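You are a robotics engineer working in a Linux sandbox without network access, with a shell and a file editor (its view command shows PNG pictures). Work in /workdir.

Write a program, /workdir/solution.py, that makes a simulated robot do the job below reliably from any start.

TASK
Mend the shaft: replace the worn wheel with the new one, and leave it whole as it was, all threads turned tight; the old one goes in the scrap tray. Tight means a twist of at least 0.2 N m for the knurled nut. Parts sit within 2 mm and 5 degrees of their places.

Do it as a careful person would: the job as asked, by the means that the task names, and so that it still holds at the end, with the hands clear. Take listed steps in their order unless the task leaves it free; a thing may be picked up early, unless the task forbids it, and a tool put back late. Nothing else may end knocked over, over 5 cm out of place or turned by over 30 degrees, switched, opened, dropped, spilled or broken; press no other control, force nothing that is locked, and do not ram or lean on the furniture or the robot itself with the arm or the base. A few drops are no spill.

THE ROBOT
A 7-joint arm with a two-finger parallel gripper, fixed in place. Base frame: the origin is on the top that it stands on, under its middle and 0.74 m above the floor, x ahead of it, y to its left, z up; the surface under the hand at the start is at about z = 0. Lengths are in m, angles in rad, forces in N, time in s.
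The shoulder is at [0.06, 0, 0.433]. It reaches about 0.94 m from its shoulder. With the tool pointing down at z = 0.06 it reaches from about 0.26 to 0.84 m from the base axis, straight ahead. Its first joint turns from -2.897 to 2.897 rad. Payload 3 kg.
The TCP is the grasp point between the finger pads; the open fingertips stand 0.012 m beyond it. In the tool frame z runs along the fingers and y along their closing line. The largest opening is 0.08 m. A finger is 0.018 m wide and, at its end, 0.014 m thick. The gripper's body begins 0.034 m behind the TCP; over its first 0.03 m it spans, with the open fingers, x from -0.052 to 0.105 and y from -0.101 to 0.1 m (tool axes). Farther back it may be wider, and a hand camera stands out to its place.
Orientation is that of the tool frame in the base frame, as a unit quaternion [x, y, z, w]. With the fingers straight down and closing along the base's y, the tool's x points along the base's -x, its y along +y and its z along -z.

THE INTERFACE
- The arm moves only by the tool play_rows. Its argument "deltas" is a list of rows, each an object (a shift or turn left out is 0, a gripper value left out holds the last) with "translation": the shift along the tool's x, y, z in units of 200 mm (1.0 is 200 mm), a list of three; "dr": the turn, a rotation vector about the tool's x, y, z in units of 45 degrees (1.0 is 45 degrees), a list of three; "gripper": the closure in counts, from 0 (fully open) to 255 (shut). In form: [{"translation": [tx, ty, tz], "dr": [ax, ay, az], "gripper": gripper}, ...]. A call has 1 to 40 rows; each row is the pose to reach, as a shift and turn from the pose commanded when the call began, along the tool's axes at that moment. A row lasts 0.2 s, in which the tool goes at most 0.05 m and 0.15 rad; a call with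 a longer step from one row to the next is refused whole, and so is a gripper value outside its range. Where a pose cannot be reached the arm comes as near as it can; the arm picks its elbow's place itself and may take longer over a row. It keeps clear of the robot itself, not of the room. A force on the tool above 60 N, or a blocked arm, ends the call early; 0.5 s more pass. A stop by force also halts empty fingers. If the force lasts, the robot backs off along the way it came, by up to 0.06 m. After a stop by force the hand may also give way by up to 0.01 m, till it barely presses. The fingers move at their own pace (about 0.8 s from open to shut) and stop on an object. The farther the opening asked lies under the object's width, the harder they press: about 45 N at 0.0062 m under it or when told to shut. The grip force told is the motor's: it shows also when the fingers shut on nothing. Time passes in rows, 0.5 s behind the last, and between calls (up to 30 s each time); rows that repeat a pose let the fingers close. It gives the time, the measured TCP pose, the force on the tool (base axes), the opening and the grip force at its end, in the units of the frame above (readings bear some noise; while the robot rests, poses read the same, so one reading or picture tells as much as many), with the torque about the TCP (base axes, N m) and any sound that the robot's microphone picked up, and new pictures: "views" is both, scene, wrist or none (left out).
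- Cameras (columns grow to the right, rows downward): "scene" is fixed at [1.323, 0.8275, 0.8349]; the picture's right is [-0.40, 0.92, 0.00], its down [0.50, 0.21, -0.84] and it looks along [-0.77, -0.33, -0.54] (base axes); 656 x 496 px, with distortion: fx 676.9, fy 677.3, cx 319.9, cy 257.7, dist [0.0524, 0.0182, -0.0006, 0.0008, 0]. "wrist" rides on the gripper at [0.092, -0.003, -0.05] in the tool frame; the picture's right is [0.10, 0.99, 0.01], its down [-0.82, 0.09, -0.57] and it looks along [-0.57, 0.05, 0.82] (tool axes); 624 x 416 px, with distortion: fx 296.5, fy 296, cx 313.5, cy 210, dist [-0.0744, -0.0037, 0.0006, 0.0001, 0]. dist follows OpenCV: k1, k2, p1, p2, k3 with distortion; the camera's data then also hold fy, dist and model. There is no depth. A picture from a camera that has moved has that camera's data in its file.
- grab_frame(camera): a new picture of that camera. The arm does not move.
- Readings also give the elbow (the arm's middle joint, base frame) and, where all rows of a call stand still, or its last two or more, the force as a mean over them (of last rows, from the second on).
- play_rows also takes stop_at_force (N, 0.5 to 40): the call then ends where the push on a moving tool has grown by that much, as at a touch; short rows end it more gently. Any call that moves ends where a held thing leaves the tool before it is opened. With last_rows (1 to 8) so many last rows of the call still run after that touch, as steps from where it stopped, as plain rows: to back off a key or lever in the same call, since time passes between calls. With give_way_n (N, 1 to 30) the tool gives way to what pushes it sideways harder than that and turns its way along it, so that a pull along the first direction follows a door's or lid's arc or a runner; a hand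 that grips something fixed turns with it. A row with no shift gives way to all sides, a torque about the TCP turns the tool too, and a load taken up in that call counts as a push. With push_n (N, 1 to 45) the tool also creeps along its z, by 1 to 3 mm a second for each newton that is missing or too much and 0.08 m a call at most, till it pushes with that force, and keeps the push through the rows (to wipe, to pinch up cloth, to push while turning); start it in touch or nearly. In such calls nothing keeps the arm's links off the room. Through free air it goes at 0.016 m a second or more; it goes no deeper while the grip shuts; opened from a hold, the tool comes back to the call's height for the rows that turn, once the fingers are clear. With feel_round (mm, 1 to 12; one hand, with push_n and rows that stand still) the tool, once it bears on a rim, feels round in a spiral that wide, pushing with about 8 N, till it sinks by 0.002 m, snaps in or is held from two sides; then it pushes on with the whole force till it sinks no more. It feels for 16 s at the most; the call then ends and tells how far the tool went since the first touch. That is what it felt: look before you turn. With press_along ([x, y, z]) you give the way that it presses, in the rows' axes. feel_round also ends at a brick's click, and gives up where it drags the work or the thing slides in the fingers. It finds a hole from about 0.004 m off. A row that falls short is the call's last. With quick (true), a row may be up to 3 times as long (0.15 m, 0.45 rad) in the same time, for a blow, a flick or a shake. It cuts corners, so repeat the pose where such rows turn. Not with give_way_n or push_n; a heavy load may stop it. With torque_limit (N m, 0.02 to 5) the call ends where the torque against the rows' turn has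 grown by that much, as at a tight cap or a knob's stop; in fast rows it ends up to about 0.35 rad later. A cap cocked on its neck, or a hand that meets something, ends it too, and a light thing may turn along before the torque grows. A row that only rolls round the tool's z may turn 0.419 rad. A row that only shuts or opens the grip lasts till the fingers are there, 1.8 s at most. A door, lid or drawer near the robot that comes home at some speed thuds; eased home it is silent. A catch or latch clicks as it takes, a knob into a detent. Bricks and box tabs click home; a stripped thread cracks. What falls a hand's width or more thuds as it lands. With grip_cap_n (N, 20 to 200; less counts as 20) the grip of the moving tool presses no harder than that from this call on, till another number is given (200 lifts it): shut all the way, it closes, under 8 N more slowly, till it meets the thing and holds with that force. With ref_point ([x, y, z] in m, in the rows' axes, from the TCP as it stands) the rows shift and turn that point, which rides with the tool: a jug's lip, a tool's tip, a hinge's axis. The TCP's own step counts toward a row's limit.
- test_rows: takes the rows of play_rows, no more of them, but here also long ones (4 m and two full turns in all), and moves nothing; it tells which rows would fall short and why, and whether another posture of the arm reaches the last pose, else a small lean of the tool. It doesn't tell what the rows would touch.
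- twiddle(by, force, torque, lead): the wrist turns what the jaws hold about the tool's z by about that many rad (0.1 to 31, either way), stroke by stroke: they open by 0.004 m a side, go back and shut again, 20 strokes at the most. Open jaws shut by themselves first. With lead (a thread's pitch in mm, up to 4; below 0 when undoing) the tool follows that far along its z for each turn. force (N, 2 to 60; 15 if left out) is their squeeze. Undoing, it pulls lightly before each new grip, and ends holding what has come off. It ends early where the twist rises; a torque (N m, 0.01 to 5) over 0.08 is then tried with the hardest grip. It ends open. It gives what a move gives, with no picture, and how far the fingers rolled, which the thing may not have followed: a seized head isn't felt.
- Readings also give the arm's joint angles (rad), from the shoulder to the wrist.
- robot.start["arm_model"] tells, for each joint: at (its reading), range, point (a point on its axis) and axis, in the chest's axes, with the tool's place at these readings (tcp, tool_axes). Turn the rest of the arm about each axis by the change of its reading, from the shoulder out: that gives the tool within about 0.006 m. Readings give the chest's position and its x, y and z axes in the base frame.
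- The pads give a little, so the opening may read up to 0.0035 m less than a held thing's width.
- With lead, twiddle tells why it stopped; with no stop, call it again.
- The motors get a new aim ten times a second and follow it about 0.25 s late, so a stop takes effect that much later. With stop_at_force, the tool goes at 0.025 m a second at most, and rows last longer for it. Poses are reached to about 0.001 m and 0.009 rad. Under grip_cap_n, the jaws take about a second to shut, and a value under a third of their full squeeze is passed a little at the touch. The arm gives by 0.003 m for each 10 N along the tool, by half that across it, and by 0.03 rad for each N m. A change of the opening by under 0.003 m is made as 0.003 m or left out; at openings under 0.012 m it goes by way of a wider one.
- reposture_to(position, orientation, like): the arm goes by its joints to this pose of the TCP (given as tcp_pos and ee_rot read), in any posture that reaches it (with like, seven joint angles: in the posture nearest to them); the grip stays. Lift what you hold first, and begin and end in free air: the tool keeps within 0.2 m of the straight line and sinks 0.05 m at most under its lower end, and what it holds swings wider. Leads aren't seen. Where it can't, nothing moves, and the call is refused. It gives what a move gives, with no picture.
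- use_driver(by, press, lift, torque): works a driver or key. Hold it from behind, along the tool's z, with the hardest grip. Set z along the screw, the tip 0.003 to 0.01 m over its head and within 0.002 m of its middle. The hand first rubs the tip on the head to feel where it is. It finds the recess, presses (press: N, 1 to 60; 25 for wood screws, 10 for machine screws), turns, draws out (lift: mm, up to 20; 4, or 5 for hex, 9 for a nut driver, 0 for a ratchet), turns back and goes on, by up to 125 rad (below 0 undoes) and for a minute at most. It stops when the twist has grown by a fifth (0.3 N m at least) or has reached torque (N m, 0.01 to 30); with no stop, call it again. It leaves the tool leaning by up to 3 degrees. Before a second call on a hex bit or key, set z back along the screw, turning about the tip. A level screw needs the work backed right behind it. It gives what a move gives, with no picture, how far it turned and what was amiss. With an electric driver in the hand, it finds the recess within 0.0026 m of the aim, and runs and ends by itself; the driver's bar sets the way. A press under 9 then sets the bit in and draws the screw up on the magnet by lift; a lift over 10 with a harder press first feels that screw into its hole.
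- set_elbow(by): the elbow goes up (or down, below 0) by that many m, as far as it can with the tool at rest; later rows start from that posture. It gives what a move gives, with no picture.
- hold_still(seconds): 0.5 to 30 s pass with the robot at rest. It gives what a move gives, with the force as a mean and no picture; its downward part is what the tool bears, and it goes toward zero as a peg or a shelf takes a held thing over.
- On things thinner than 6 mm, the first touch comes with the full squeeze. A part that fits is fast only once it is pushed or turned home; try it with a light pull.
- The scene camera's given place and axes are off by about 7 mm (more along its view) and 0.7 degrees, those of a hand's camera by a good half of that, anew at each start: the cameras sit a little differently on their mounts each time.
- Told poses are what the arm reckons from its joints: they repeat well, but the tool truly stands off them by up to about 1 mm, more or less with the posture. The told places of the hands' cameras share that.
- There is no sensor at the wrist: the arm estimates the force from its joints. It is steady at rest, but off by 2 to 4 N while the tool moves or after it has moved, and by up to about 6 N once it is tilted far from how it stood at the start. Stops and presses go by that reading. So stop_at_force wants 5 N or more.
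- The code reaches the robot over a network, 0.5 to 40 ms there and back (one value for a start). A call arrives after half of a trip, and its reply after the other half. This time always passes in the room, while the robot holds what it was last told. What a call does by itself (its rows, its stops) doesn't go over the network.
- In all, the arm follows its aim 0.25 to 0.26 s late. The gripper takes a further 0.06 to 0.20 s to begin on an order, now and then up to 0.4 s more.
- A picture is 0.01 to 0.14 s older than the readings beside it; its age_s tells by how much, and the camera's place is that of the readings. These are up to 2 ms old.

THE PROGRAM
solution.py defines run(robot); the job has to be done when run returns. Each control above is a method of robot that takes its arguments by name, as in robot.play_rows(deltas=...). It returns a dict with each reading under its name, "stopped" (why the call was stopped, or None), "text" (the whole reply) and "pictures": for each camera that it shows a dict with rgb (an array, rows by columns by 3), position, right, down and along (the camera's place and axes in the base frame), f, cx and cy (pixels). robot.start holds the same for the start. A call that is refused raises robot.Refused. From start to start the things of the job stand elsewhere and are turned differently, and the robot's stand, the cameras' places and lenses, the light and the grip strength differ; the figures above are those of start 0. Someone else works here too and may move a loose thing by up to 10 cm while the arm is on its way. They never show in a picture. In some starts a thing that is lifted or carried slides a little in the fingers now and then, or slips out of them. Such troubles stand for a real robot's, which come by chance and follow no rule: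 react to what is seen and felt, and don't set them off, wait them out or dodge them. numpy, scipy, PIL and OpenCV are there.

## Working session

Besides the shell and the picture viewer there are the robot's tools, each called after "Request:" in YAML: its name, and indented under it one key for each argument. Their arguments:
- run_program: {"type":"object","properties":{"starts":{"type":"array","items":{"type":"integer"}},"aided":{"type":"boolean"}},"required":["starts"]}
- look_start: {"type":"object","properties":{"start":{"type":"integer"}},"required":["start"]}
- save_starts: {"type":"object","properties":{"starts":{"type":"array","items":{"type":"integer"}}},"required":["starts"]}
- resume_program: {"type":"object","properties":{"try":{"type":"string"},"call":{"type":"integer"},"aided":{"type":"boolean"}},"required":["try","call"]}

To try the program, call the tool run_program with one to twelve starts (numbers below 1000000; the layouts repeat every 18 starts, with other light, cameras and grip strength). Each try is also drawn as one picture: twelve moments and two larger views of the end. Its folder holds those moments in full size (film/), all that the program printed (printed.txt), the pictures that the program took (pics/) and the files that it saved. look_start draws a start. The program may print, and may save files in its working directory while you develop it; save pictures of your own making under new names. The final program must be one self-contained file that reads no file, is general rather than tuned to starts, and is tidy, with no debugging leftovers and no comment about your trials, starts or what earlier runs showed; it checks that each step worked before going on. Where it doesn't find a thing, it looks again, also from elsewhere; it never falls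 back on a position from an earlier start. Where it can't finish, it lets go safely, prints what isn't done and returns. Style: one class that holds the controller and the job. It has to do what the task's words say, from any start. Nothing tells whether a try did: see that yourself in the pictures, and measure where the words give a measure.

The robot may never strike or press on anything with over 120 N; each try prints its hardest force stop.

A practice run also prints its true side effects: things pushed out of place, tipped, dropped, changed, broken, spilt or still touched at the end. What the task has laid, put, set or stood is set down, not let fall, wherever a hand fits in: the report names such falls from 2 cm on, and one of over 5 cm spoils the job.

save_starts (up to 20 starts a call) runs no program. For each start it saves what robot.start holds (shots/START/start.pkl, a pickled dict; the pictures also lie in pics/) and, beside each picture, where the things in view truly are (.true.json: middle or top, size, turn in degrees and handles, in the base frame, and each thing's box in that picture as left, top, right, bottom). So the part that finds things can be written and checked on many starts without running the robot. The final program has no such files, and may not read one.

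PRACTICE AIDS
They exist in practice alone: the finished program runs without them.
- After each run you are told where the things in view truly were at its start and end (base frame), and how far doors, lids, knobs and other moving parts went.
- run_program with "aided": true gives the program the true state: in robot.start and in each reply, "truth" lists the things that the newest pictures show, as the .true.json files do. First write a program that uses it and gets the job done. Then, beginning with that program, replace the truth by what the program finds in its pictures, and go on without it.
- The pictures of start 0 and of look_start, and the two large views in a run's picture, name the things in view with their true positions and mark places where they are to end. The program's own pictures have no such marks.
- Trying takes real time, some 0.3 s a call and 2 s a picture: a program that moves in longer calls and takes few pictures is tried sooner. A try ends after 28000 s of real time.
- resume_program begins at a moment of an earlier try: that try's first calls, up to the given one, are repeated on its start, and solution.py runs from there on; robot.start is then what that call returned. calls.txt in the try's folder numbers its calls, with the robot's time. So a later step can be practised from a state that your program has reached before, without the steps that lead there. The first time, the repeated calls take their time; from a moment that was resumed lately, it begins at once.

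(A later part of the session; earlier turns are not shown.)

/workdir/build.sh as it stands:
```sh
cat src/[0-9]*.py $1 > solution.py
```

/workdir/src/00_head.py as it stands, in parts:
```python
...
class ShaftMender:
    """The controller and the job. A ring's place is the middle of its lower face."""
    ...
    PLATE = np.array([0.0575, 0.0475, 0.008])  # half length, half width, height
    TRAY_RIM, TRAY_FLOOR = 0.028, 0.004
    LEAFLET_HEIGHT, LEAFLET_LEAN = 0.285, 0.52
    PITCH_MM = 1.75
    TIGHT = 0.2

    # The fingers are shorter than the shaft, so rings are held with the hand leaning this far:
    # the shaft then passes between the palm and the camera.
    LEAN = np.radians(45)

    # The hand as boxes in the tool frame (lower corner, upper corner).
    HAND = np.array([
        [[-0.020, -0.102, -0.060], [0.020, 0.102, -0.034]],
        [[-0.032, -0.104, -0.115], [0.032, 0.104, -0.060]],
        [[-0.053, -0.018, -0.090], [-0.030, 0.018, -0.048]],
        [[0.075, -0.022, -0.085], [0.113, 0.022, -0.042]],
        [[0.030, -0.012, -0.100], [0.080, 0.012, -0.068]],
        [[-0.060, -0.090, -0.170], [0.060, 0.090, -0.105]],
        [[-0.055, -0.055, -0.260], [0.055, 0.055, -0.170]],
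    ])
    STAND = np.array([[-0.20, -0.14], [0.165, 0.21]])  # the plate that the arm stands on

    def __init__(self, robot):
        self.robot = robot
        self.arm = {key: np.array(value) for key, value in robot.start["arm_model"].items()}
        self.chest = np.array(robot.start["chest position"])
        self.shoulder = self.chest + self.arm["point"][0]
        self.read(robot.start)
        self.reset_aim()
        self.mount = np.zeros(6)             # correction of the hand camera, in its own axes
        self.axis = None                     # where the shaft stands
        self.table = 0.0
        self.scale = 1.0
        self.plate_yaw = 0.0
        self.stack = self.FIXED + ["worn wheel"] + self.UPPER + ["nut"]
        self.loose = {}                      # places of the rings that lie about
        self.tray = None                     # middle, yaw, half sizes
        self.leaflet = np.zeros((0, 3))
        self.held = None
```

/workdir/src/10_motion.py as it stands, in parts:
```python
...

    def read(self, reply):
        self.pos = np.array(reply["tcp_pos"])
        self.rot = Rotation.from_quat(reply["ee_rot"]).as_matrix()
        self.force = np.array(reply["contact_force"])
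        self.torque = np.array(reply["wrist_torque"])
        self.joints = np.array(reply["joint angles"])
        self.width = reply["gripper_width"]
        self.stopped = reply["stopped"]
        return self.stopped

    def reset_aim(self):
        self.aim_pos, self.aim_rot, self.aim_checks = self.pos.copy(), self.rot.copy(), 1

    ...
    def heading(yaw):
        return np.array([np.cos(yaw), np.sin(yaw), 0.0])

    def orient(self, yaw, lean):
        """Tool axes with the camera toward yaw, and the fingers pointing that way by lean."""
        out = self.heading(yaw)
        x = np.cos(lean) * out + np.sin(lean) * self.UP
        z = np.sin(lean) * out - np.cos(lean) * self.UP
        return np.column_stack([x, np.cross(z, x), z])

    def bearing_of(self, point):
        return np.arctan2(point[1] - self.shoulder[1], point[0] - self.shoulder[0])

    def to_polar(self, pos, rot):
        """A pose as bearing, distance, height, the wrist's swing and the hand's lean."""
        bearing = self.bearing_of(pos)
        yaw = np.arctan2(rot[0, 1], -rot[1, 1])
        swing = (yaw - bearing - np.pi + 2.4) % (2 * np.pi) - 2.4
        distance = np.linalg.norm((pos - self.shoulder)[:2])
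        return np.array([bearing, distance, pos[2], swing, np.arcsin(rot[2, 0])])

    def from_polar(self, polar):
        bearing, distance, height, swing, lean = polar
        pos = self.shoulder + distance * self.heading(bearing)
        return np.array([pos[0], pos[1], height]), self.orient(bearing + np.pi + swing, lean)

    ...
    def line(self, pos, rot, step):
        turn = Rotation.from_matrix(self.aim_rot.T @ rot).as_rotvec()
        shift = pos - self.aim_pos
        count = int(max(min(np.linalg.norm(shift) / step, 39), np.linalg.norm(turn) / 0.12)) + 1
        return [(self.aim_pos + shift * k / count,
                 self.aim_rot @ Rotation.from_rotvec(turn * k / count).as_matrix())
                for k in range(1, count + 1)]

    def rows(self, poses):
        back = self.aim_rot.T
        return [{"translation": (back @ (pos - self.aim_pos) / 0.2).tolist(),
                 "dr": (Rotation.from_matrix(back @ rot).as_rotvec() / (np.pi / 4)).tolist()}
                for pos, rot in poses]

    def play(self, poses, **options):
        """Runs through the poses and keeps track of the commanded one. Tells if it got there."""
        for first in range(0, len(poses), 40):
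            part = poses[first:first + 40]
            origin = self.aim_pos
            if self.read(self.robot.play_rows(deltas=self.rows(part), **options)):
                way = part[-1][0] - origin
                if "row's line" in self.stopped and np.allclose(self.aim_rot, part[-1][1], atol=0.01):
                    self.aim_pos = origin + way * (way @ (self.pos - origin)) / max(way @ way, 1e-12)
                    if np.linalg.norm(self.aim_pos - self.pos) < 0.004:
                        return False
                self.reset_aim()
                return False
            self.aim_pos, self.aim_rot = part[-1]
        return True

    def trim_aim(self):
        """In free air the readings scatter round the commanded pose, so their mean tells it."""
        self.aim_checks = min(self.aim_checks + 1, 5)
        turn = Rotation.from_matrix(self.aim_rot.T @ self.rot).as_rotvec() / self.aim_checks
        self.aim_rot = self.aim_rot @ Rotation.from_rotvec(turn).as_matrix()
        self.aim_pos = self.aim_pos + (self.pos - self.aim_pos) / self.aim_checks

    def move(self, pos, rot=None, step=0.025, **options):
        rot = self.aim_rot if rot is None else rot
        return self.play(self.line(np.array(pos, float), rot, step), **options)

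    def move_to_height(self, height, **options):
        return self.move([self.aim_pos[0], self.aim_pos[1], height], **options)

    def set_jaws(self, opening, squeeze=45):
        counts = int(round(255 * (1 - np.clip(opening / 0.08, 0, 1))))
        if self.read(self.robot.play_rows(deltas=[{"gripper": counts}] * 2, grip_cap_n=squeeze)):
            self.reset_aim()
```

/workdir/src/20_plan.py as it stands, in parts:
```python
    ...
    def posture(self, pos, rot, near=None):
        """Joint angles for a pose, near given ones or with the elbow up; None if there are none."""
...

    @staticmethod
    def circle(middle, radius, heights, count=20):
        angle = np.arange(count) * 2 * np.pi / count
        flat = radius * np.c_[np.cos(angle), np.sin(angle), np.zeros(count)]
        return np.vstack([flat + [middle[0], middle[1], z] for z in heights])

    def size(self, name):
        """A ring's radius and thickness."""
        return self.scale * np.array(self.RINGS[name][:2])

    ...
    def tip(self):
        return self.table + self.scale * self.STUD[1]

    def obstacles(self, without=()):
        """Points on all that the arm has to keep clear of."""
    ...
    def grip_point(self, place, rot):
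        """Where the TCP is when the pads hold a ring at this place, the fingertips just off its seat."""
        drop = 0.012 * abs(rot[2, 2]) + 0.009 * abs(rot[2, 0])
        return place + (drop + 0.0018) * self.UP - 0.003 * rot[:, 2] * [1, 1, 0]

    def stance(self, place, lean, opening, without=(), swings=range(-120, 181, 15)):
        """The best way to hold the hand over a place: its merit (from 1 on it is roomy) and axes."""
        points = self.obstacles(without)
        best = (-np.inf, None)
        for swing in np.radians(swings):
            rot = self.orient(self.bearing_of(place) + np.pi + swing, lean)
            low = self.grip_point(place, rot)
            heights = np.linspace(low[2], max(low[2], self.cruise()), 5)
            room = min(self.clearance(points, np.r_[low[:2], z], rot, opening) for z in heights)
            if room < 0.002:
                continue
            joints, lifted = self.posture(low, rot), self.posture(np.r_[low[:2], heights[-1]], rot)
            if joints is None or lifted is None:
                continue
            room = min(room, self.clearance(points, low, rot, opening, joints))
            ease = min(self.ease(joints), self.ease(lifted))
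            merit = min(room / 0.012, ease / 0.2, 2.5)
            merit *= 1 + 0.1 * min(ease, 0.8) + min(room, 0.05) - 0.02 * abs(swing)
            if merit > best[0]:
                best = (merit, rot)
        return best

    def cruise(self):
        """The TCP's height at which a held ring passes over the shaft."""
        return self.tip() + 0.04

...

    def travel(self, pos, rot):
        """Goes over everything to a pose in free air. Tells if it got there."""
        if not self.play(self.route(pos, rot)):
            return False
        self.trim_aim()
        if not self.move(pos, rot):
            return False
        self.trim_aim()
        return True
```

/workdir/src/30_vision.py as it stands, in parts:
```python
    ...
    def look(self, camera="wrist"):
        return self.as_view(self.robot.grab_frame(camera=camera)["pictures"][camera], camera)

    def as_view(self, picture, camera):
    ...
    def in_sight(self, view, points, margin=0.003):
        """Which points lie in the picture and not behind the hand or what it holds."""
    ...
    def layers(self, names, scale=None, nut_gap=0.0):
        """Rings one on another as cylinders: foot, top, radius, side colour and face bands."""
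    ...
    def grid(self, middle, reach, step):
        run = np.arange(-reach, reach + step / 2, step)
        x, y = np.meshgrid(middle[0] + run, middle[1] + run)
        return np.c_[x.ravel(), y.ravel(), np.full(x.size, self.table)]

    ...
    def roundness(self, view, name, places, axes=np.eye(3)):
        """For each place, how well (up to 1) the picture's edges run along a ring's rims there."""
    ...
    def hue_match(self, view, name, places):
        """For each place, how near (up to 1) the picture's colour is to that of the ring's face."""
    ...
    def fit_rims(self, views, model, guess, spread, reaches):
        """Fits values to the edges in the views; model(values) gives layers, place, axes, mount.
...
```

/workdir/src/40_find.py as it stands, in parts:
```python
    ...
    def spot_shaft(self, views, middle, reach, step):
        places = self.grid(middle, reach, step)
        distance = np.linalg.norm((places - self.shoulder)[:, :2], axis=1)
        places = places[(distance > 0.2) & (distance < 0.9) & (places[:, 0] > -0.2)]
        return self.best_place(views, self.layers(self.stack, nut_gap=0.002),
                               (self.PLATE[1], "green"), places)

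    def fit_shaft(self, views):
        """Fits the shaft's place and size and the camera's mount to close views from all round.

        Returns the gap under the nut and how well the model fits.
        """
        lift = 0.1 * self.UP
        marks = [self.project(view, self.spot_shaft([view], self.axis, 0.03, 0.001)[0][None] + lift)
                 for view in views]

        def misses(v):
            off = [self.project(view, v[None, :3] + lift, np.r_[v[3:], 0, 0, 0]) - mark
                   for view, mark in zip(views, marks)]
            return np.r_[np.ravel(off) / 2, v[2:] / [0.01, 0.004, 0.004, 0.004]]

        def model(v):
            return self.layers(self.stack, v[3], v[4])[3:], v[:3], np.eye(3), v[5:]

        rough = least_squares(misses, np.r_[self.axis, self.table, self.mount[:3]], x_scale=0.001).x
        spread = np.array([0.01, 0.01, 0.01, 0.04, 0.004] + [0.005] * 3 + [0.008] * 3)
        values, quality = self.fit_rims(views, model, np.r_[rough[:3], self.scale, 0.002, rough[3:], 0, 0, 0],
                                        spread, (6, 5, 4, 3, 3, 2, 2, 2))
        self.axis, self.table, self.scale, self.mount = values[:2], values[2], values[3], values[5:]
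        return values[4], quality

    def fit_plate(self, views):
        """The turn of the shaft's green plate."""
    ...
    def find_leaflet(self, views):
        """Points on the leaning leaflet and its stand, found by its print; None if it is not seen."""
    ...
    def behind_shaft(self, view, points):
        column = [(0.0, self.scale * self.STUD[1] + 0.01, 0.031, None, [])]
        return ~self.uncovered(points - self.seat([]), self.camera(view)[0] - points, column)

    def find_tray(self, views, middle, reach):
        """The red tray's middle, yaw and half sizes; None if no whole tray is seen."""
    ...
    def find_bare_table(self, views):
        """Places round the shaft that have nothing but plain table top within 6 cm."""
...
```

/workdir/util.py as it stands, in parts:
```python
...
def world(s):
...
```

```bash
cd /workdir && python - <<'E'
s=open('src/10_motion.py').read()
old=s[s.index('    def play(self'):s.index('    def trim_aim')]
new='''    def play(self, poses, **options):
        """Runs through the poses and keeps track of the commanded one. Tells if it got there."""
        for first in range(0, len(poses), 40):
            part = poses[first:first + 40]
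            origin, way = self.aim_pos, part[-1][0] - self.aim_pos
            straight = np.allclose(self.aim_rot, part[-1][1], atol=0.01)
            self.read(self.robot.play_rows(deltas=self.rows(part), **options))
            if not self.stopped:
                self.aim_pos, self.aim_rot = part[-1]
            elif straight and "row's line" in self.stopped:
                self.aim_pos = origin + way * (way @ (self.pos - origin)) / max(way @ way, 1e-12)
            else:
                self.reset_aim()
            astray = (np.linalg.norm(self.aim_pos - self.pos) > 0.005
                      or not np.allclose(self.aim_rot, self.rot, atol=0.04))
            if astray:
                self.reset_aim()
            self.check_hold()
            if self.stopped or astray:
                return False
        return True

    def check_hold(self):
        """Notices when the held ring has left the fingers."""
        if self.held and self.stopped and "force on the tool" not in self.stopped:
            stopped = self.stopped
            self.read(self.robot.hold_still(seconds=1.0))
            self.stopped = stopped
        if self.held and self.width < 2 * self.size(self.held)[0] - 0.008:
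            name, self.held = self.held, None
            self.loose[name] = np.r_[self.pos[:2], self.table]
            raise RuntimeError(f"the {name} slipped out of the fingers")

'''
s=s.replace(old,new)
s=s.replace('''    def read(self, reply):''','''    @staticmethod
    def require(condition, trouble):
        if not condition:
            raise RuntimeError(trouble)

    def read(self, reply):''')
open('src/10_motion.py','w').write(s)

s=open('src/20_plan.py').read()
s=s[:s.index('    def travel')]+'''    def travel(self, pos, rot):
        """Goes over everything to a pose in free air, in a new posture if the present one falls short."""
        route = self.route(pos, rot)
        if not self.play(route):
            high = np.r_[pos[:2], max(route[-1][0][2], self.LEAFLET_HEIGHT + 0.06)]
            joints = self.posture(high, rot)
            self.require(joints is not None, "a place is out of reach")
            self.move_to_height(high[2])
            self.read(self.robot.reposture_to(position=high.tolist(), like=joints.tolist(),
                                              orientation=Rotation.from_matrix(rot).as_quat().tolist()))
            self.reset_aim()
            self.check_hold()
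        self.trim_aim()
        self.require(self.move(pos, rot), "the arm was stopped on its way")
        self.trim_aim()

    def rise(self):
        self.move_to_height(max(self.cruise(), self.aim_pos[2]), step=0.015)
'''
open('src/20_plan.py','w').write(s)

s=open('src/40_find.py').read()
s=s.replace('''    def fit_shaft(self, views):
        """Fits the shaft's place and size and the camera's mount to close views from all round.
''','''    def fit_shaft(self, views):
        """Fits the shaft's place and size and the camera's mount to near and far views from all round.
''')
s+='''
    def within(self, points, middle, yaw, half):
        """Which points lie over a level rectangle."""
        local = (points[..., :2] - middle) @ np.array([[np.cos(yaw), -np.sin(yaw)], [np.sin(yaw), np.cos(yaw)]])
        return np.all(np.abs(local) < half[:2], axis=-1)

    def on_axis(self, place):
        return np.linalg.norm(place[:2] - self.axis) < 0.015

    def resting_places(self, name, middle, reach, step):
        """A square grid of places on the table, plate or tray, and which of them a ring can have."""
        places = self.grid(middle, reach, step)
        places[self.within(places, self.axis, self.plate_yaw, self.scale * self.PLATE), 2] += self.PLATE[2]
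        if self.tray is not None:
            places[self.within(places, *self.tray), 2] += self.TRAY_FLOOR
        taken = [self.axis] + [place[:2] for other, place in self.loose.items() if other != name]
        return places, np.linalg.norm(places[:, None, :2] - taken, axis=2).min(1) > 0.02

    def spot_ring(self, views, name, middle, reach, step):
        """The place at which the views show a loose ring best, and how well (up to 1)."""
        places, possible = self.resting_places(name, middle, reach, step)
        side = int(round(np.sqrt(len(places))))
        total, count = np.zeros(len(places)), np.zeros(len(places))
        for view in views:
            tops = places + self.size(name)[1] * self.UP
            seen = self.in_sight(view, tops) & ~self.behind_shaft(view, tops)
            score = np.zeros(len(places))
            if seen.any():
                score[seen] = self.hue_match(view, name, places[seen])
            likely = possible & (score > 0.4)
            score[~likely] = 0
            if likely.any():
                score[likely] *= self.roundness(view, name, places[likely])
            nearby = cv2.dilate(score.reshape(side, side), np.ones((3, 3), np.uint8)).ravel()
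            total += np.maximum(0.9 * nearby + 0.1 * score, 0) ** 2 * seen
            count += seen
        score = np.sqrt(total / np.maximum(count, 1.0 if len(views) == 1 else 1.5))
        return places[np.argmax(score)], score.max()

    def fit_ring(self, view, name, place, spread):
        """A ring's exact place and its axis, fitted to its rims, and how well they fit."""
        def model(v):
            return self.layers([name]), place + v[:3], cv2.Rodrigues(np.r_[v[3:], 0.0])[0], self.mount

        values, quality = self.fit_rims([view], model, np.zeros(5), np.array(spread), (4, 3, 2, 2))
        return place + values[:3], model(values)[2][:, 2], quality

    def ring_in_hand(self):
        """The held ring's place from the TCP, and its tilt about the closing line."""
        view, name = self.look(), self.held
        ahead = np.cross(self.UP, self.rot[:, 1])
        shifts = np.mgrid[-0.014:0.0141:0.001, -0.001:0.0011:0.001, -0.009:0.0091:0.0015].reshape(3, -1).T
        places = self.pos - self.grip_point(np.zeros(3), self.rot) + shifts @ [ahead, self.rot[:, 1], self.UP]
        score = self.roundness(view, name, places) - 20 * shifts[:, 2] ** 2
        place, axis, quality = self.fit_ring(view, name, places[np.argmax(score)], [0.004] * 3 + [0.1] * 2)
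        self.require(score.max() > 0.35, f"the {name} is not seen in the fingers")
        return place - self.pos, np.arcsin(axis @ ahead), score.max(), quality

    def ring_on_shaft(self, view, name, below):
        """How high over the rings below it the view shows a ring on the shaft; None if it doesn't."""
        seat = self.seat(below)
        gaps = np.arange(-0.003, self.tip() - seat[2] + 0.002, 0.0005)
        places = seat + np.outer(gaps, self.UP)
        score = self.roundness(view, name, places) * self.hue_match(view, name, places)
        self.last_score = score.max()
        return gaps[np.argmax(score)] if score.max() > 0.4 else None
'''
open('src/40_find.py','w').write(s)
E
cat > src/50_survey.py <<'E'

    # ------------------------------------------------------------ looking round

    def overview(self, point, turn=0.0):
        """Views from high over the table round a point, or round one that much further round the base."""
        bearing = np.clip(self.bearing_of(point) + turn, -2.2, 2.2)
        middle = np.clip(np.linalg.norm(point[:2] - self.shoulder[:2]), 0.46, 0.64)
        views = []
        for aside, inward, lean in ((-0.13, 0.11, 25), (-0.07, 0.02, 8), (0.07, 0.02, 8), (0.13, 0.11, 25)):
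            distance = middle - inward
            self.travel(*self.from_polar([bearing + aside / distance, distance, 0.4, 0.0, np.radians(lean)]))
            views.append(self.look())
        return views, self.shoulder + middle * self.heading(bearing)

    def find_shaft(self):
        """Finds the shaft roughly, and returns the views from above that show it."""
        guesses = [self.spot_shaft([self.as_view(picture, camera)], self.shoulder, 0.9, 0.006)
                   for camera, picture in self.robot.start["pictures"].items()]
        guess = max(guesses, key=lambda entry: entry[1])[0]
        self.move_to_height(0.4)
        for turn in self.SEARCH_TURNS:
            views, middle = self.overview(guess, turn)
            place, score = self.spot_shaft(views, middle, 0.3, 0.004)
            if score > 0.5:
                self.axis = place[:2]
                return views if np.linalg.norm(place - guess) < 0.12 else self.overview(place)[0]
        raise RuntimeError("the shaft is not found")

    def hover_over_shaft(self, lean=0.0, swings=range(-90, 136, 15), height=0.03):
        top = np.r_[self.axis, self.tip() + 0.03]
        rot = self.stance(top, lean, 0.08, ["shaft"], swings)[1]
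        self.require(rot is not None, "there is no room over the shaft")
        self.travel(self.grip_point(np.r_[self.axis, self.tip() + height], rot), rot)

    def survey(self):
        """Finds and measures the shaft and everything round it."""
        self.mount, self.table, self.scale = np.zeros(6), 0.0, 1.0
        views = self.find_shaft()
        leaflet = self.find_leaflet(views)
        if leaflet is None:
            leaflet = self.find_leaflet(views + self.overview(self.axis, -0.4)[0] + self.overview(self.axis, 0.4)[0])
        if leaflet is not None:
            self.leaflet = leaflet
        close = []
        for lean, swings, heights in ((0.0, range(-90, -44, 15), (0.12, 0.03)),
                                      (0.0, range(75, 136, 15), (0.12, 0.03)),
                                      (self.LEAN, self.SWINGS, (0.03,)), (0.0, (0, 15), (0.03,))):
            for height in heights:
                self.hover_over_shaft(lean, swings, height)
                close.append(self.look())
        self.nut_gap, quality = self.fit_shaft(close + views)
        self.require(quality > 0.3, "the shaft does not look as it should")
        self.plate_yaw = self.fit_plate(close + views)
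        self.tray = self.find_tray(views, self.axis, 0.5)
        self.bare = self.find_bare_table(views)
        place, score = self.spot_ring(views, "new wheel", self.axis, 0.5, 0.003)
        self.loose["new wheel"] = place
        if score < self.SEEN or self.tray is None:
            self.take_stock()

    def take_stock(self):
        """Looks anew for the tray and for each ring that lies about."""
        if not self.held:
            self.set_jaws(0.08)
        missing = list(self.loose)
        for name in list(missing):
            if np.linalg.norm(self.loose[name][:2] - self.axis) < 0.04 and not self.held:
                self.hover_over_shaft()
                gap = self.ring_on_shaft(self.look(), name, self.stack)
                if gap is not None:
                    self.loose[name] = self.seat(self.stack) + max(gap, 0.0) * self.UP
                    missing.remove(name)
        tray = None
        for turn in self.SEARCH_TURNS:
            views, middle = self.overview(self.axis, turn)
            tray = tray or self.find_tray(views, middle, 0.55)
            self.tray = tray or self.tray
            if turn == 0:
                self.bare = self.find_bare_table(views)
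            for near in (True, False):
                for name in list(missing):
                    place, score = self.spot_ring(views, name, self.loose[name] if near else middle,
                                                  0.009 if near else 0.51, 0.003)
                    if score > self.SEEN:
                        self.loose[name] = place
                        missing.remove(name)
            if tray and not missing:
                return
E
cat > src/60_handle.py <<'E'

    # ----------------------------------------------------------- handling rings

    def opening(self, name):
        return 2 * self.size(name)[0] + 0.014

    def stance_at(self, name, place, lean):
        return self.stance(place, lean, self.opening(name), [name] + ["shaft"] * int(self.on_axis(place)))

    def grasp(self, name, place, rot):
        """Lowers the open fingers round a ring, grips it and lifts it clear."""
        goal = self.grip_point(place, rot)
        self.move([goal[0], goal[1], self.aim_pos[2] - 0.005], rot)
        self.move(goal, step=0.005, stop_at_force=10)
        self.require(self.pos[2] < goal[2] + 0.006, f"the hand does not get down to the {name}")
        self.set_jaws(0.0)
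        if not -0.005 < self.width - 2 * self.size(name)[0] < 0.003:
            self.set_jaws(self.opening(name))
            raise RuntimeError(f"the fingers missed the {name}")
        self.take_up(name, np.arcsin(rot[2, 0]))

    def take_up(self, name, lean):
        """Lifts the gripped ring: straight off the shaft, or a little off what it lay on."""
        self.held, self.held_lean, self.held_true = name, lean, True
        self.loose.pop(name, None)
        if name in self.stack:
            self.stack.remove(name)
        height = self.cruise() if self.on_axis(self.pos) else self.pos[2] + 0.03
        self.move(self.pos + 0.002 * self.UP)
        for _ in range(4):
            if self.move_to_height(height, step=0.005, stop_at_force=25):
                return
            self.move(self.pos - 0.002 * self.UP)
        raise RuntimeError(f"the {name} does not come up")

    def pick_off_shaft(self, name, place):
        rot = self.stance_at(name, place, 0.0 if name == "nut" else self.LEAN)[1]
        self.require(rot is not None, "there is no room for the hand at the shaft")
        self.travel(np.r_[self.grip_point(place, rot)[:2], self.cruise()], rot)
        self.set_jaws(self.opening(name))
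        self.grasp(name, place, rot)

    def pick_up(self, name, lean):
        """Picks up a loose ring from where a last look shows it, with this lean if there is room."""
        for _ in range(4):
            place = self.loose[name]
            merit, rot = self.stance_at(name, place, lean)
            if merit < 0.6:
                merit, rot = max((self.stance_at(name, place, other) for other in self.LEANS),
                                 key=lambda entry: entry[0])
            self.require(rot is not None, f"there is no room for the hand at the {name}")
            self.travel(self.grip_point(place, rot) + self.HOVER * self.UP, rot)
            self.set_jaws(self.opening(name))
            self.require(self.look_at(name), f"the {name} is not where it was")
            if np.linalg.norm(self.loose[name] - place) < 0.008:
                flat = self.loose[name][2] < self.table + 0.003
                self.grasp(name, self.loose[name], rot)
                self.held_true = flat
                return
        raise RuntimeError(f"the {name} does not stay in one place")

    def look_at(self, name):
        """Measures where a ring near the hand lies. Tells if it was seen."""
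        view = self.look()
        for reach in (0.015, 0.12):
            place, score = self.spot_ring([view], name, self.loose[name], reach, 0.0015)
            if score > self.SEEN:
                self.loose[name] = self.fit_ring(view, name, place, [0.003, 0.003, 0.0003, 0.01, 0.01])[0]
                return True
        return False

    def fetch(self, name, lean=None):
        """Gets a ring into the hand; with a lean given, level at that lean, regripping if need be."""
        for _ in range(3):
            if self.held == name and (lean is None or self.held_true and abs(self.held_lean - lean) < 0.01):
                return
            if self.held:
                self.park()
            if name in self.stack:
                self.pick_off_shaft(name, self.seat(self.stack[:-1]))
            elif self.on_axis(self.loose[name]) and self.loose[name][2] > self.seat(self.FIXED)[2] - 0.005:
                self.pick_off_shaft(name, self.loose[name])
            else:
                self.pick_up(name, self.LEAN if lean is None else lean)

    def set_down(self, place, rot):
        """Lowers the held ring until it rests at a place, lets go and checks that it lies there."""
        name, goal = self.held, self.grip_point(place, rot)
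        self.travel(goal + self.HOVER * self.UP, rot)
        self.move(goal + 0.008 * self.UP, step=0.005, stop_at_force=8)
        for _ in range(2):
            self.move(goal - 0.012 * self.UP, step=0.002, stop_at_force=7)
            if self.pos[2] < goal[2] + 0.002:
                break
        self.require(self.pos[2] < goal[2] + 0.0105, f"something is in the way of the {name}")
        self.release(name)
        self.loose[name] = place
        self.move_to_height(goal[2] + self.HOVER, step=0.012)
        self.require(self.look_at(name), f"the {name} did not stay where it was set down")

    def release(self, name):
        self.held = None
        self.set_jaws(self.opening(name))

    def park(self):
        """Sets the held ring down on bare table, where the hand has room to take it again."""
        name, spots = self.held, self.bare
        gaps = np.linalg.norm(spots[:, None, :2] - self.obstacles()[:, :2], axis=2).min(1)
        cost = (np.linalg.norm(spots[:, :2] - self.axis, axis=1) - 2 * np.minimum(gaps, 0.11)
                + 0.7 * np.abs(np.linalg.norm((spots - self.shoulder)[:, :2], axis=1) - 0.52))
        best = (0.0, None, None)
        for spot in spots[np.argsort(cost + 10 * (gaps < 0.055))[:40]]:
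            merit, rot = self.stance_at(name, spot, self.held_lean)
            if merit > best[0] and name != "nut" and self.held_lean < self.LEAN - 0.01:
                merit = min(merit, self.stance_at(name, spot, self.LEAN)[0])
            if merit > best[0]:
                best = (merit, spot, rot)
            if merit > 1.5:
                break
        self.require(best[0] > 0, f"there is no room to set the {name} down")
        self.set_down(*best[1:])

    def tray_stance(self, leans):
        """Where in the tray, and with which lean and axes, the hand can best set the worn wheel down."""
        middle, yaw, half = self.tray
        along = self.heading(yaw + np.pi / 2 * np.argmax(half)) * (half.max() - 0.045)
        best = (0.0, None, None, None)
        for share in (0.0, 0.5, -0.5, 1.0, -1.0):
            place = np.r_[middle, self.table + self.TRAY_FLOOR] + share * along
            for lean in leans:
                merit, rot = self.stance_at("worn wheel", place, lean)
                if merit > best[0]:
                    best = (merit, place, lean, rot)
                if merit > 0.9:
                    return best[1:]
        self.require(best[0] > 0, "the hand does not fit into the tray")
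        return best[1:]

    def lower_over_shaft(self, name, depth, slack):
        """Threads the held ring on the shaft until it rests within slack of that height."""
        rot = self.stance_at(name, np.r_[self.axis, depth], self.held_lean)[1]
        self.require(rot is not None, "there is no room for the hand at the shaft")
        self.travel(self.grip_point(np.r_[self.axis, self.tip() + 0.016], rot), rot)
        nudge = np.zeros(2)
        for attempt in range(7):
            offset, tilt = self.ring_in_hand()[:2]
            if abs(tilt) > 0.2 or np.linalg.norm(offset + self.grip_point(np.zeros(3), rot)) > 0.007:
                break
            over = self.axis + nudge - offset[:2]
            self.move(np.r_[over, self.aim_pos[2] - 0.002])
            self.move(np.r_[over, depth - offset[2] - 0.009], step=0.003, stop_at_force=10)
            if self.pos[2] + offset[2] < depth + slack:
                return
            yielded = (self.pos - self.aim_pos)[:2]
            if np.linalg.norm(yielded) > 0.0004:
                nudge += yielded + 0.0004 * yielded / np.linalg.norm(yielded)
            else:
                nudge = 0.002 * self.heading(2.1 * attempt)[:2]
            self.move(self.pos + 0.006 * self.UP, step=0.003)
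        self.held_true = False
        raise RuntimeError(f"the {name} does not go on")
E
cat > src/70_job.py <<'E'

    # ----------------------------------------------------------------- the job

    def reach_round_nut(self, gap):
        """Brings the open fingers round the nut, which is that far over its seat."""
        place = self.seat(self.FIXED + ["new wheel"] + self.UPPER) + gap * self.UP
        goal = self.grip_point(place, self.aim_rot)
        rot = self.orient(np.arctan2(self.rot[1, 0], self.rot[0, 0]), 0.0)
        self.move(np.r_[self.axis, goal[2]], rot, step=0.004, stop_at_force=10)
        self.require(self.pos[2] < goal[2] + 0.004, "the hand does not get down to the nut")

    def turn_nut(self, by, **options):
        self.read(self.robot.twiddle(by=by, force=20, lead=np.sign(by) * self.PITCH_MM, **options))
        self.reset_aim()
        return self.stopped or ""

    def undo_nut(self):
        if "nut" in self.stack:
            self.hover_over_shaft()
            self.set_jaws(self.opening("nut") + 0.006)
            gap = self.ring_on_shaft(self.look(), "nut", self.stack[:-1])
            if gap is None:
                self.stack.remove("nut")
                self.loose["nut"] = self.seat([])
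                raise RuntimeError("the nut has left the shaft")
            self.reach_round_nut(gap)
            self.require(any("come off" in self.turn_nut(-4 * np.pi) for _ in range(5)),
                         "the nut has not come off")
            self.set_jaws(0.0)
            self.take_up("nut", 0.0)
        self.lay_aside("nut")

    def lay_aside(self, name):
        place = self.loose.get(name)
        if place is None or np.linalg.norm(place[:2] - self.axis) < 0.09:
            self.fetch(name)
            self.park()

    def scrap_worn_wheel(self):
        name = "worn wheel"
        if name not in self.loose or not self.within(self.loose[name], *self.tray):
            lean = self.tray_stance(self.LEANS[:-1])[1]
            self.fetch(name, lean)
            tray = self.find_tray(self.overview(self.tray[0])[0], self.tray[0], 0.25)
            self.require(tray is not None, "the tray is not where it was")
            self.tray = tray
            place, _, rot = self.tray_stance([lean])
            self.set_down(place, rot)

    def fit(self, name):
        seat = self.seat(self.stack)
        if name not in self.loose or np.linalg.norm(self.loose[name] - seat) > 0.002:
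            self.fetch(name, self.LEAN)
            self.lower_over_shaft(name, seat[2], 0.005)
            self.release(name)
            self.loose[name] = seat + 0.01 * self.UP
            self.move_to_height(self.cruise(), step=0.005, stop_at_force=15)
            self.hover_over_shaft()
            gap = self.ring_on_shaft(self.look(), name, self.stack)
            self.require(gap is not None and gap < 0.0021, f"the {name} is not on its seat")
        del self.loose[name]
        self.stack.append(name)

    def do_up_nut(self):
        if self.held or not self.on_axis(self.loose["nut"]) or self.loose["nut"][2] < self.table + 0.05:
            self.fetch("nut", 0.0)
            self.lower_over_shaft("nut", self.tip() - 0.005, 0.003)
            self.release("nut")
            self.loose["nut"] = np.r_[self.axis, self.tip()]
        else:
            self.hover_over_shaft()
        self.set_jaws(self.opening("nut") + 0.006)
        tight = False
        for _ in range(7):
            gap = self.ring_on_shaft(self.look(), "nut", self.stack)
            self.require(gap is not None, "the nut has left the shaft")
            if tight and gap < 0.0026:
                del self.loose["nut"]
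                self.stack.append("nut")
                return
            self.reach_round_nut(gap)
            tight = "rose" in self.turn_nut(6 * np.pi, torque=3 * self.TIGHT)
        raise RuntimeError("the nut does not come tight on its seat")

    def check_tray(self):
        self.rise()
        self.take_stock()
        self.scrap_worn_wheel()

    def persist(self, step, *arguments):
        """Carries out a step; after a mishap it looks how things stand and tries again."""
        for attempt in range(self.ATTEMPTS):
            try:
                if attempt:
                    self.rise()
                if attempt and self.bare is not None:
                    self.take_stock()
                step(*arguments)
                return True
            except (RuntimeError, self.robot.Refused) as trouble:
                print(f"Trouble: {trouble}.")
        return False

    def withdraw(self):
        """Sets down what is still held and takes the hand clear."""
        if self.held:
            self.rise()
            self.park()
        self.rise()
        self.move_to_height(max(self.aim_pos[2], 0.25))

    def mend(self):
        steps = [("find the parts", self.survey), ("take the nut off", self.undo_nut)]
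        steps += [(f"take the {name} off", self.lay_aside, name) for name in reversed(self.UPPER)]
        steps += [("put the worn wheel in the scrap tray", self.scrap_worn_wheel)]
        steps += [(f"fit the {name}", self.fit, name) for name in ["new wheel"] + self.UPPER]
        steps += [("turn the nut tight", self.do_up_nut), ("check the tray", self.check_tray)]
        while steps and self.persist(*steps[0][1:]):
            steps.pop(0)
        self.persist(self.withdraw)
        print("Not done: " + "; ".join(step[0] for step in steps) + "." if steps else "The shaft is mended.")


def run(robot):
    ShaftMender(robot).mend()
E
python - <<'E'
s=open('/workdir/src/00_head.py').read()
s=s.replace('''    LEAN = np.radians(45)
''','''    LEAN = np.radians(45)
    LEANS = np.radians([0, 15, 30, 45])
    SWINGS = range(-120, 181, 15)            # turns of the wrist, in degrees, from camera toward the base
    HOVER = 0.045                            # height over a grip from which a ring is looked at
    SEARCH_TURNS = (0.0, 0.6, -0.6, -1.3, 1.3)
    SEEN = 0.48                              # least score at which a ring counts as seen
    ATTEMPTS = 6
''')
s=s.replace('''        self.held = None
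''','''        self.bare = None                     # places on the table that are free
        self.held = None
        self.held_lean = 0.0                 # the hand's lean at which the held ring is level
        self.held_true = True                # whether it sits well enough in the fingers to be fitted
''')
open('/workdir/src/00_head.py','w').write(s)
s=open('/workdir/src/20_plan.py').read()
s=s.replace("swings=range(-120, 181, 15)","swings=SWINGS")
open('/workdir/src/20_plan.py','w').write(s)
E
cat > src/dev_log.py <<'E'


def instrument(robot):
    import time, builtins
    log=open('log.txt','w',buffering=1)
    np.set_printoptions(precision=4,suppress=True,linewidth=250)
    T={}; st={'n':0,'pic':0,'t':0,'depth':0}
    def P(*a): print(*a,file=log)
    def note(*a):
        P('!!!',*a); builtins.print(*a)
    def short(x):
        if isinstance(x,dict): return 'view'
        if isinstance(x,(list,tuple)): return '['+' '.join(short(y) for y in x[:5])+']'
        if isinstance(x,np.ndarray): return str(x) if x.size<7 else 'arr%s'%(x.shape,)
        if isinstance(x,(float,np.floating)): return '%.4f'%x
        return str(x)[:40] if not callable(x) else x.__name__
    class R:
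        start=robot.start; Refused=robot.Refused
        def __getattr__(s,k):
            def f(**kw):
                o=getattr(robot,k)(**kw); st['n']+=1
                if 'tcp_pos' in o:
                    st['t']=o['clock']
                    P('      #%d'%st['n'],k,len(kw.get('deltas',[])),{a:b for a,b in kw.items() if a in('stop_at_force','by','grip_cap_n')} or '','t',o['clock'],o['tcp_pos'],'F',o['contact_force'],'w',o['gripper_width'],o['grip_force'],'j',np.round(o['joint angles'],2),('STOP: '+o['stopped']) if o['stopped'] else '',[l for l in o['text'].split('\n') if 'sound' in l or 'rolled' in l or 'heard' in l] or '')
                else: P('      #%d'%st['n'],k,o['text'][:200] if k=='test_rows' else '')
                if o.get('pictures'):
                    st['pic']+=1; P('      pic',st['pic'])
                    for x in o.get('truth',[]):
                        if 'centre' in x and x['name'] not in('belt pulley',):
                            n=x['name']+('-low' if x['name']=='brass spacer' and .04<x['centre'][2]<.06 else '')
                            v=(x['centre'][:2],x['foot_top_z'],x['tilt'])
                            if T.get(n)!=v: P('        TRUTH',n,*v)
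                            T[n]=v
                return o
            return f
    m=ShaftMender(R())
    def wrap(k):
        g=getattr(m,k)
        def f(*a,**kw):
            t=time.process_time()
            if k in BIG: P('>>',k,short(a))
            try: r=g(*a,**kw)
            except RuntimeError as e:
                P('  XX',k,e); raise
            if r is not None: P('  =',k,short(a),'->',short(r),'%.1fs'%(time.process_time()-t),'%.2f'%m.last_score if k=='ring_on_shaft' and hasattr(m,'last_score') else '','swing %.0f'%np.degrees(m.to_polar(a[1],r[1])[3]) if k=='stance_at' and r[1] is not None else '','ring at %s'%(m.pos+r[0]) if k=='ring_in_hand' else '')
            if k=='fit_shaft': P('  SHAFT',m.axis,'table %.4f scale %.3f'%(m.table,m.scale),m.mount)
            return r
        setattr(m,k,f)
    BIG='persist take_stock grasp pick_up pick_off_shaft park set_down lower_over_shaft'.split()
    for k in BIG+'spot_ring fit_ring ring_in_hand ring_on_shaft fit_shaft find_tray fit_plate find_leaflet stance_at tray_stance'.split():
        if hasattr(m,k): wrap(k)
    m.P=P; m.T=T
    return m


def run(robot):
    instrument(robot).mend()
E
sh build.sh src/dev_log.py; cat > t_st.py <<'E'
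from util import *
import time
for s in range(18):
    m=world(s); t=time.time()
    try: p,l,r=m.tray_stance(m.LEANS[:-1]); tr='%.2f lean %.0f sw %.0f off %.0f'%(m.stance_at('worn wheel',p,l)[0],np.degrees(l),np.degrees(m.to_polar(p,r)[3]),1e3*np.linalg.norm(p[:2]-m.tray[0]))
    except RuntimeError as e: tr='NONE'
    print(s,'shaft %.2f'%m.stance_at('worn wheel',m.seat(m.FIXED),m.LEAN)[0],'wheel',np.round([m.stance_at('new wheel',m.loose['new wheel'],l)[0] for l in m.LEANS],2),'tray',tr,m.tray[0],'%.1fs'%(time.time()-t))
E
python t_st.py
```

```text
0 shaft 2.81 wheel [2.68 2.6  2.52 1.93] tray 1.96 lean 0 sw 45 off 0 [0.331 0.576] 1.1s
1 shaft 2.83 wheel [2.65 2.65 2.59 2.02] tray 1.92 lean 0 sw 60 off 0 [0.671 0.358] 0.8s
2 shaft 2.83 wheel [0.59 -inf -inf -inf] tray 0.88 lean 30 sw -30 off 0 [ 0.04  -0.266] 2.0s
3 shaft 2.83 wheel [2.34 2.77 2.78 2.77] tray 0.87 lean 30 sw 45 off 0 [0.342 0.096] 2.0s
4 shaft 2.83 wheel [2.45 2.71 2.67 2.39] tray 2.00 lean 0 sw 0 off 0 [0.442 0.468] 0.8s
5 shaft 2.83 wheel [1.31 2.14 2.71 2.75] tray 0.48 lean 30 sw -45 off 23 [ 0.127 -0.204] 1.7s
6 shaft 2.83 wheel [2.46 2.71 2.67 1.84] tray 1.92 lean 0 sw 90 off 0 [0.616 0.382] 0.8s
7 shaft 2.64 wheel [2.53 1.65 2.46 1.84] tray NONE [0.663 0.603] 2.3s
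8 shaft 2.81 wheel [0.29 1.17 2.22 2.78] tray NONE [ 0.276 -0.036] 2.0s
9 shaft 2.83 wheel [1.53 2.39 2.75 2.79] tray 0.61 lean 30 sw 60 off 0 [0.309 0.007] 2.5s
10 shaft 2.83 wheel [0.85 0.65 0.38 -inf] tray 1.92 lean 0 sw 60 off 0 [0.696 0.298] 0.6s
11 shaft 2.83 wheel [0.72 1.64 2.7  2.78] tray 0.44 lean 30 sw -45 off 21 [ 0.252 -0.075] 1.9s
12 shaft 2.81 wheel [0.02 0.78 1.48 2.19] tray 0.19 lean 30 sw 0 off 19 [ 0.259 -0.003] 1.6s
13 shaft 2.81 wheel [1.61 2.02 1.99 1.49] tray 1.81 lean 0 sw 75 off 0 [0.647 0.468] 0.9s
14 shaft 2.81 wheel [-inf 0.28 0.62 1.17] tray 0.38 lean 30 sw -45 off 19 [ 0.167 -0.187] 1.6s
15 shaft 2.83 wheel [1.27 2.09 2.67 2.74] tray 0.51 lean 30 sw 60 off 0 [ 0.204 -0.196] 1.8s
16 shaft 2.83 wheel [2.73 2.73 2.7  2.61] tray 1.94 lean 0 sw 60 off 0 [0.296 0.622] 0.8s
17 shaft 2.83 wheel [1.12 0.59 0.7  -inf] tray 0.42 lean 30 sw -15 off 20 [ 0.255 -0.069] 1.8s
```

Request:
run_program:
  starts: [4,1]
  aided: true

```text
start 4: the program ran to its end; ended at 529 s after 110 calls; force stops 0; side effects: gs nut is still touched; picture: runs/012_start4/film.png
truly, at the start (base frame, m): belt pulley middle [0.214, 0.456, 0.032], turned 41.0 degrees; brass spacer middle [0.214, 0.456, 0.046], turned 41.0 degrees; new wheel middle [0.356, 0.589, 0.0], turned -62.0 degrees; brass spacer middle [0.214, 0.456, 0.076], turned 41.0 degrees; ball bearing middle [0.214, 0.456, 0.089], turned 41.0 degrees; end collar middle [0.214, 0.456, 0.1], turned 41.0 degrees; knurled nut middle [0.214, 0.456, 0.116], turned 134.0 degrees; worn wheel middle [0.214, 0.456, 0.061], turned 41.0 degrees; scrap tray top [0.442, 0.468, -0.004], turned -56.0 degrees; leaflet middle [-0.019, 0.618, 0.117], turned 53.0 degrees
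truly, at the end (base frame, m): belt pulley middle [0.214, 0.456, 0.032], turned 41.0 degrees; brass spacer middle [0.214, 0.456, 0.046], turned 41.0 degrees; new wheel middle [0.356, 0.589, 0.0], turned -62.0 degrees; brass spacer middle [0.214, 0.456, 0.076], turned 41.0 degrees; ball bearing middle [0.214, 0.456, 0.089], turned 41.0 degrees; end collar middle [0.214, 0.456, 0.1], turned 41.0 degrees; knurled nut middle [0.203, 0.452, 0.389], turned -63.0 degrees; worn wheel middle [0.214, 0.456, 0.061], turned 41.0 degrees; scrap tray top [0.442, 0.468, -0.004], turned -56.0 degrees; leaflet middle [-0.019, 0.618, 0.117], turned 53.0 degrees
Trouble: the nut has not come off.
Trouble: it found no way there; nothing moved.
Trouble: it found no way there; nothing moved.
Trouble: it found no way there; nothing moved.
Trouble: it found no way there; nothing moved.
Trouble: it found no way there; nothing moved.
Trouble: it found no way there; nothing moved.
Trouble: it found no way there; nothing moved.
Trouble: it found no way there; nothing moved.
Trouble: it found no way there; nothing moved.
Trouble: it found no way there; nothing moved.
Trouble: it found no way there; nothing moved.
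Not done: take the nut off; take the collar off; take the bearing off; take the spacer off; put the worn wheel in the scrap tray; fit the new wheel; fit the spacer; fit the bearing; fit the collar; turn the nut tight; check the tray.

start 1: the program ran to its end; ended at 250 s after 77 calls; force stops 0; side effects: none; picture: runs/012_start1/film.png
truly, at the start (base frame, m): belt pulley middle [0.481, 0.228, 0.039], turned 14.0 degrees; brass spacer middle [0.481, 0.228, 0.053], turned 14.0 degrees; new wheel middle [0.727, 0.256, 0.006], turned 160.0 degrees; brass spacer middle [0.481, 0.228, 0.085], turned 14.0 degrees; ball bearing middle [0.481, 0.228, 0.098], turned 14.0 degrees; end collar middle [0.481, 0.228, 0.109], turned 14.0 degrees; knurled nut middle [0.481, 0.228, 0.124], turned 126.0 degrees; worn wheel middle [0.481, 0.228, 0.069], turned 14.0 degrees; scrap tray top [0.671, 0.358, 0.001], turned 11.0 degrees; leaflet middle [0.42, 0.499, 0.134], turned 17.0 degrees
truly, at the end (base frame, m): belt pulley middle [0.481, 0.228, 0.039], turned 14.0 degrees; brass spacer middle [0.481, 0.228, 0.053], turned 14.0 degrees; new wheel middle [0.727, 0.256, 0.006], turned 160.0 degrees; brass spacer middle [0.481, 0.228, 0.085], turned 14.0 degrees; ball bearing middle [0.481, 0.228, 0.098], turned 14.0 degrees; end collar middle [0.481, 0.228, 0.109], turned 14.0 degrees; knurled nut middle [0.57, 0.078, 0.005], turned 114.0 degrees; worn wheel middle [0.481, 0.228, 0.069], turned 14.0 degrees; scrap tray top [0.671, 0.358, 0.001], turned 11.0 degrees; scrap tray middle [0.671, 0.358, 0.012], turned 11.0 degrees
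Trouble: it found no way there; nothing moved.
Trouble: it found no way there; nothing moved.
Trouble: it found no way there; nothing moved.
Trouble: it found no way there; nothing moved.
Trouble: it found no way there; nothing moved.
Trouble: it found no way there; nothing moved.
Not done: take the nut off; take the collar off; take the bearing off; take the spacer off; put the worn wheel in the scrap tray; fit the new wheel; fit the spacer; fit the bearing; fit the collar; turn the nut tight; check the tray.
```

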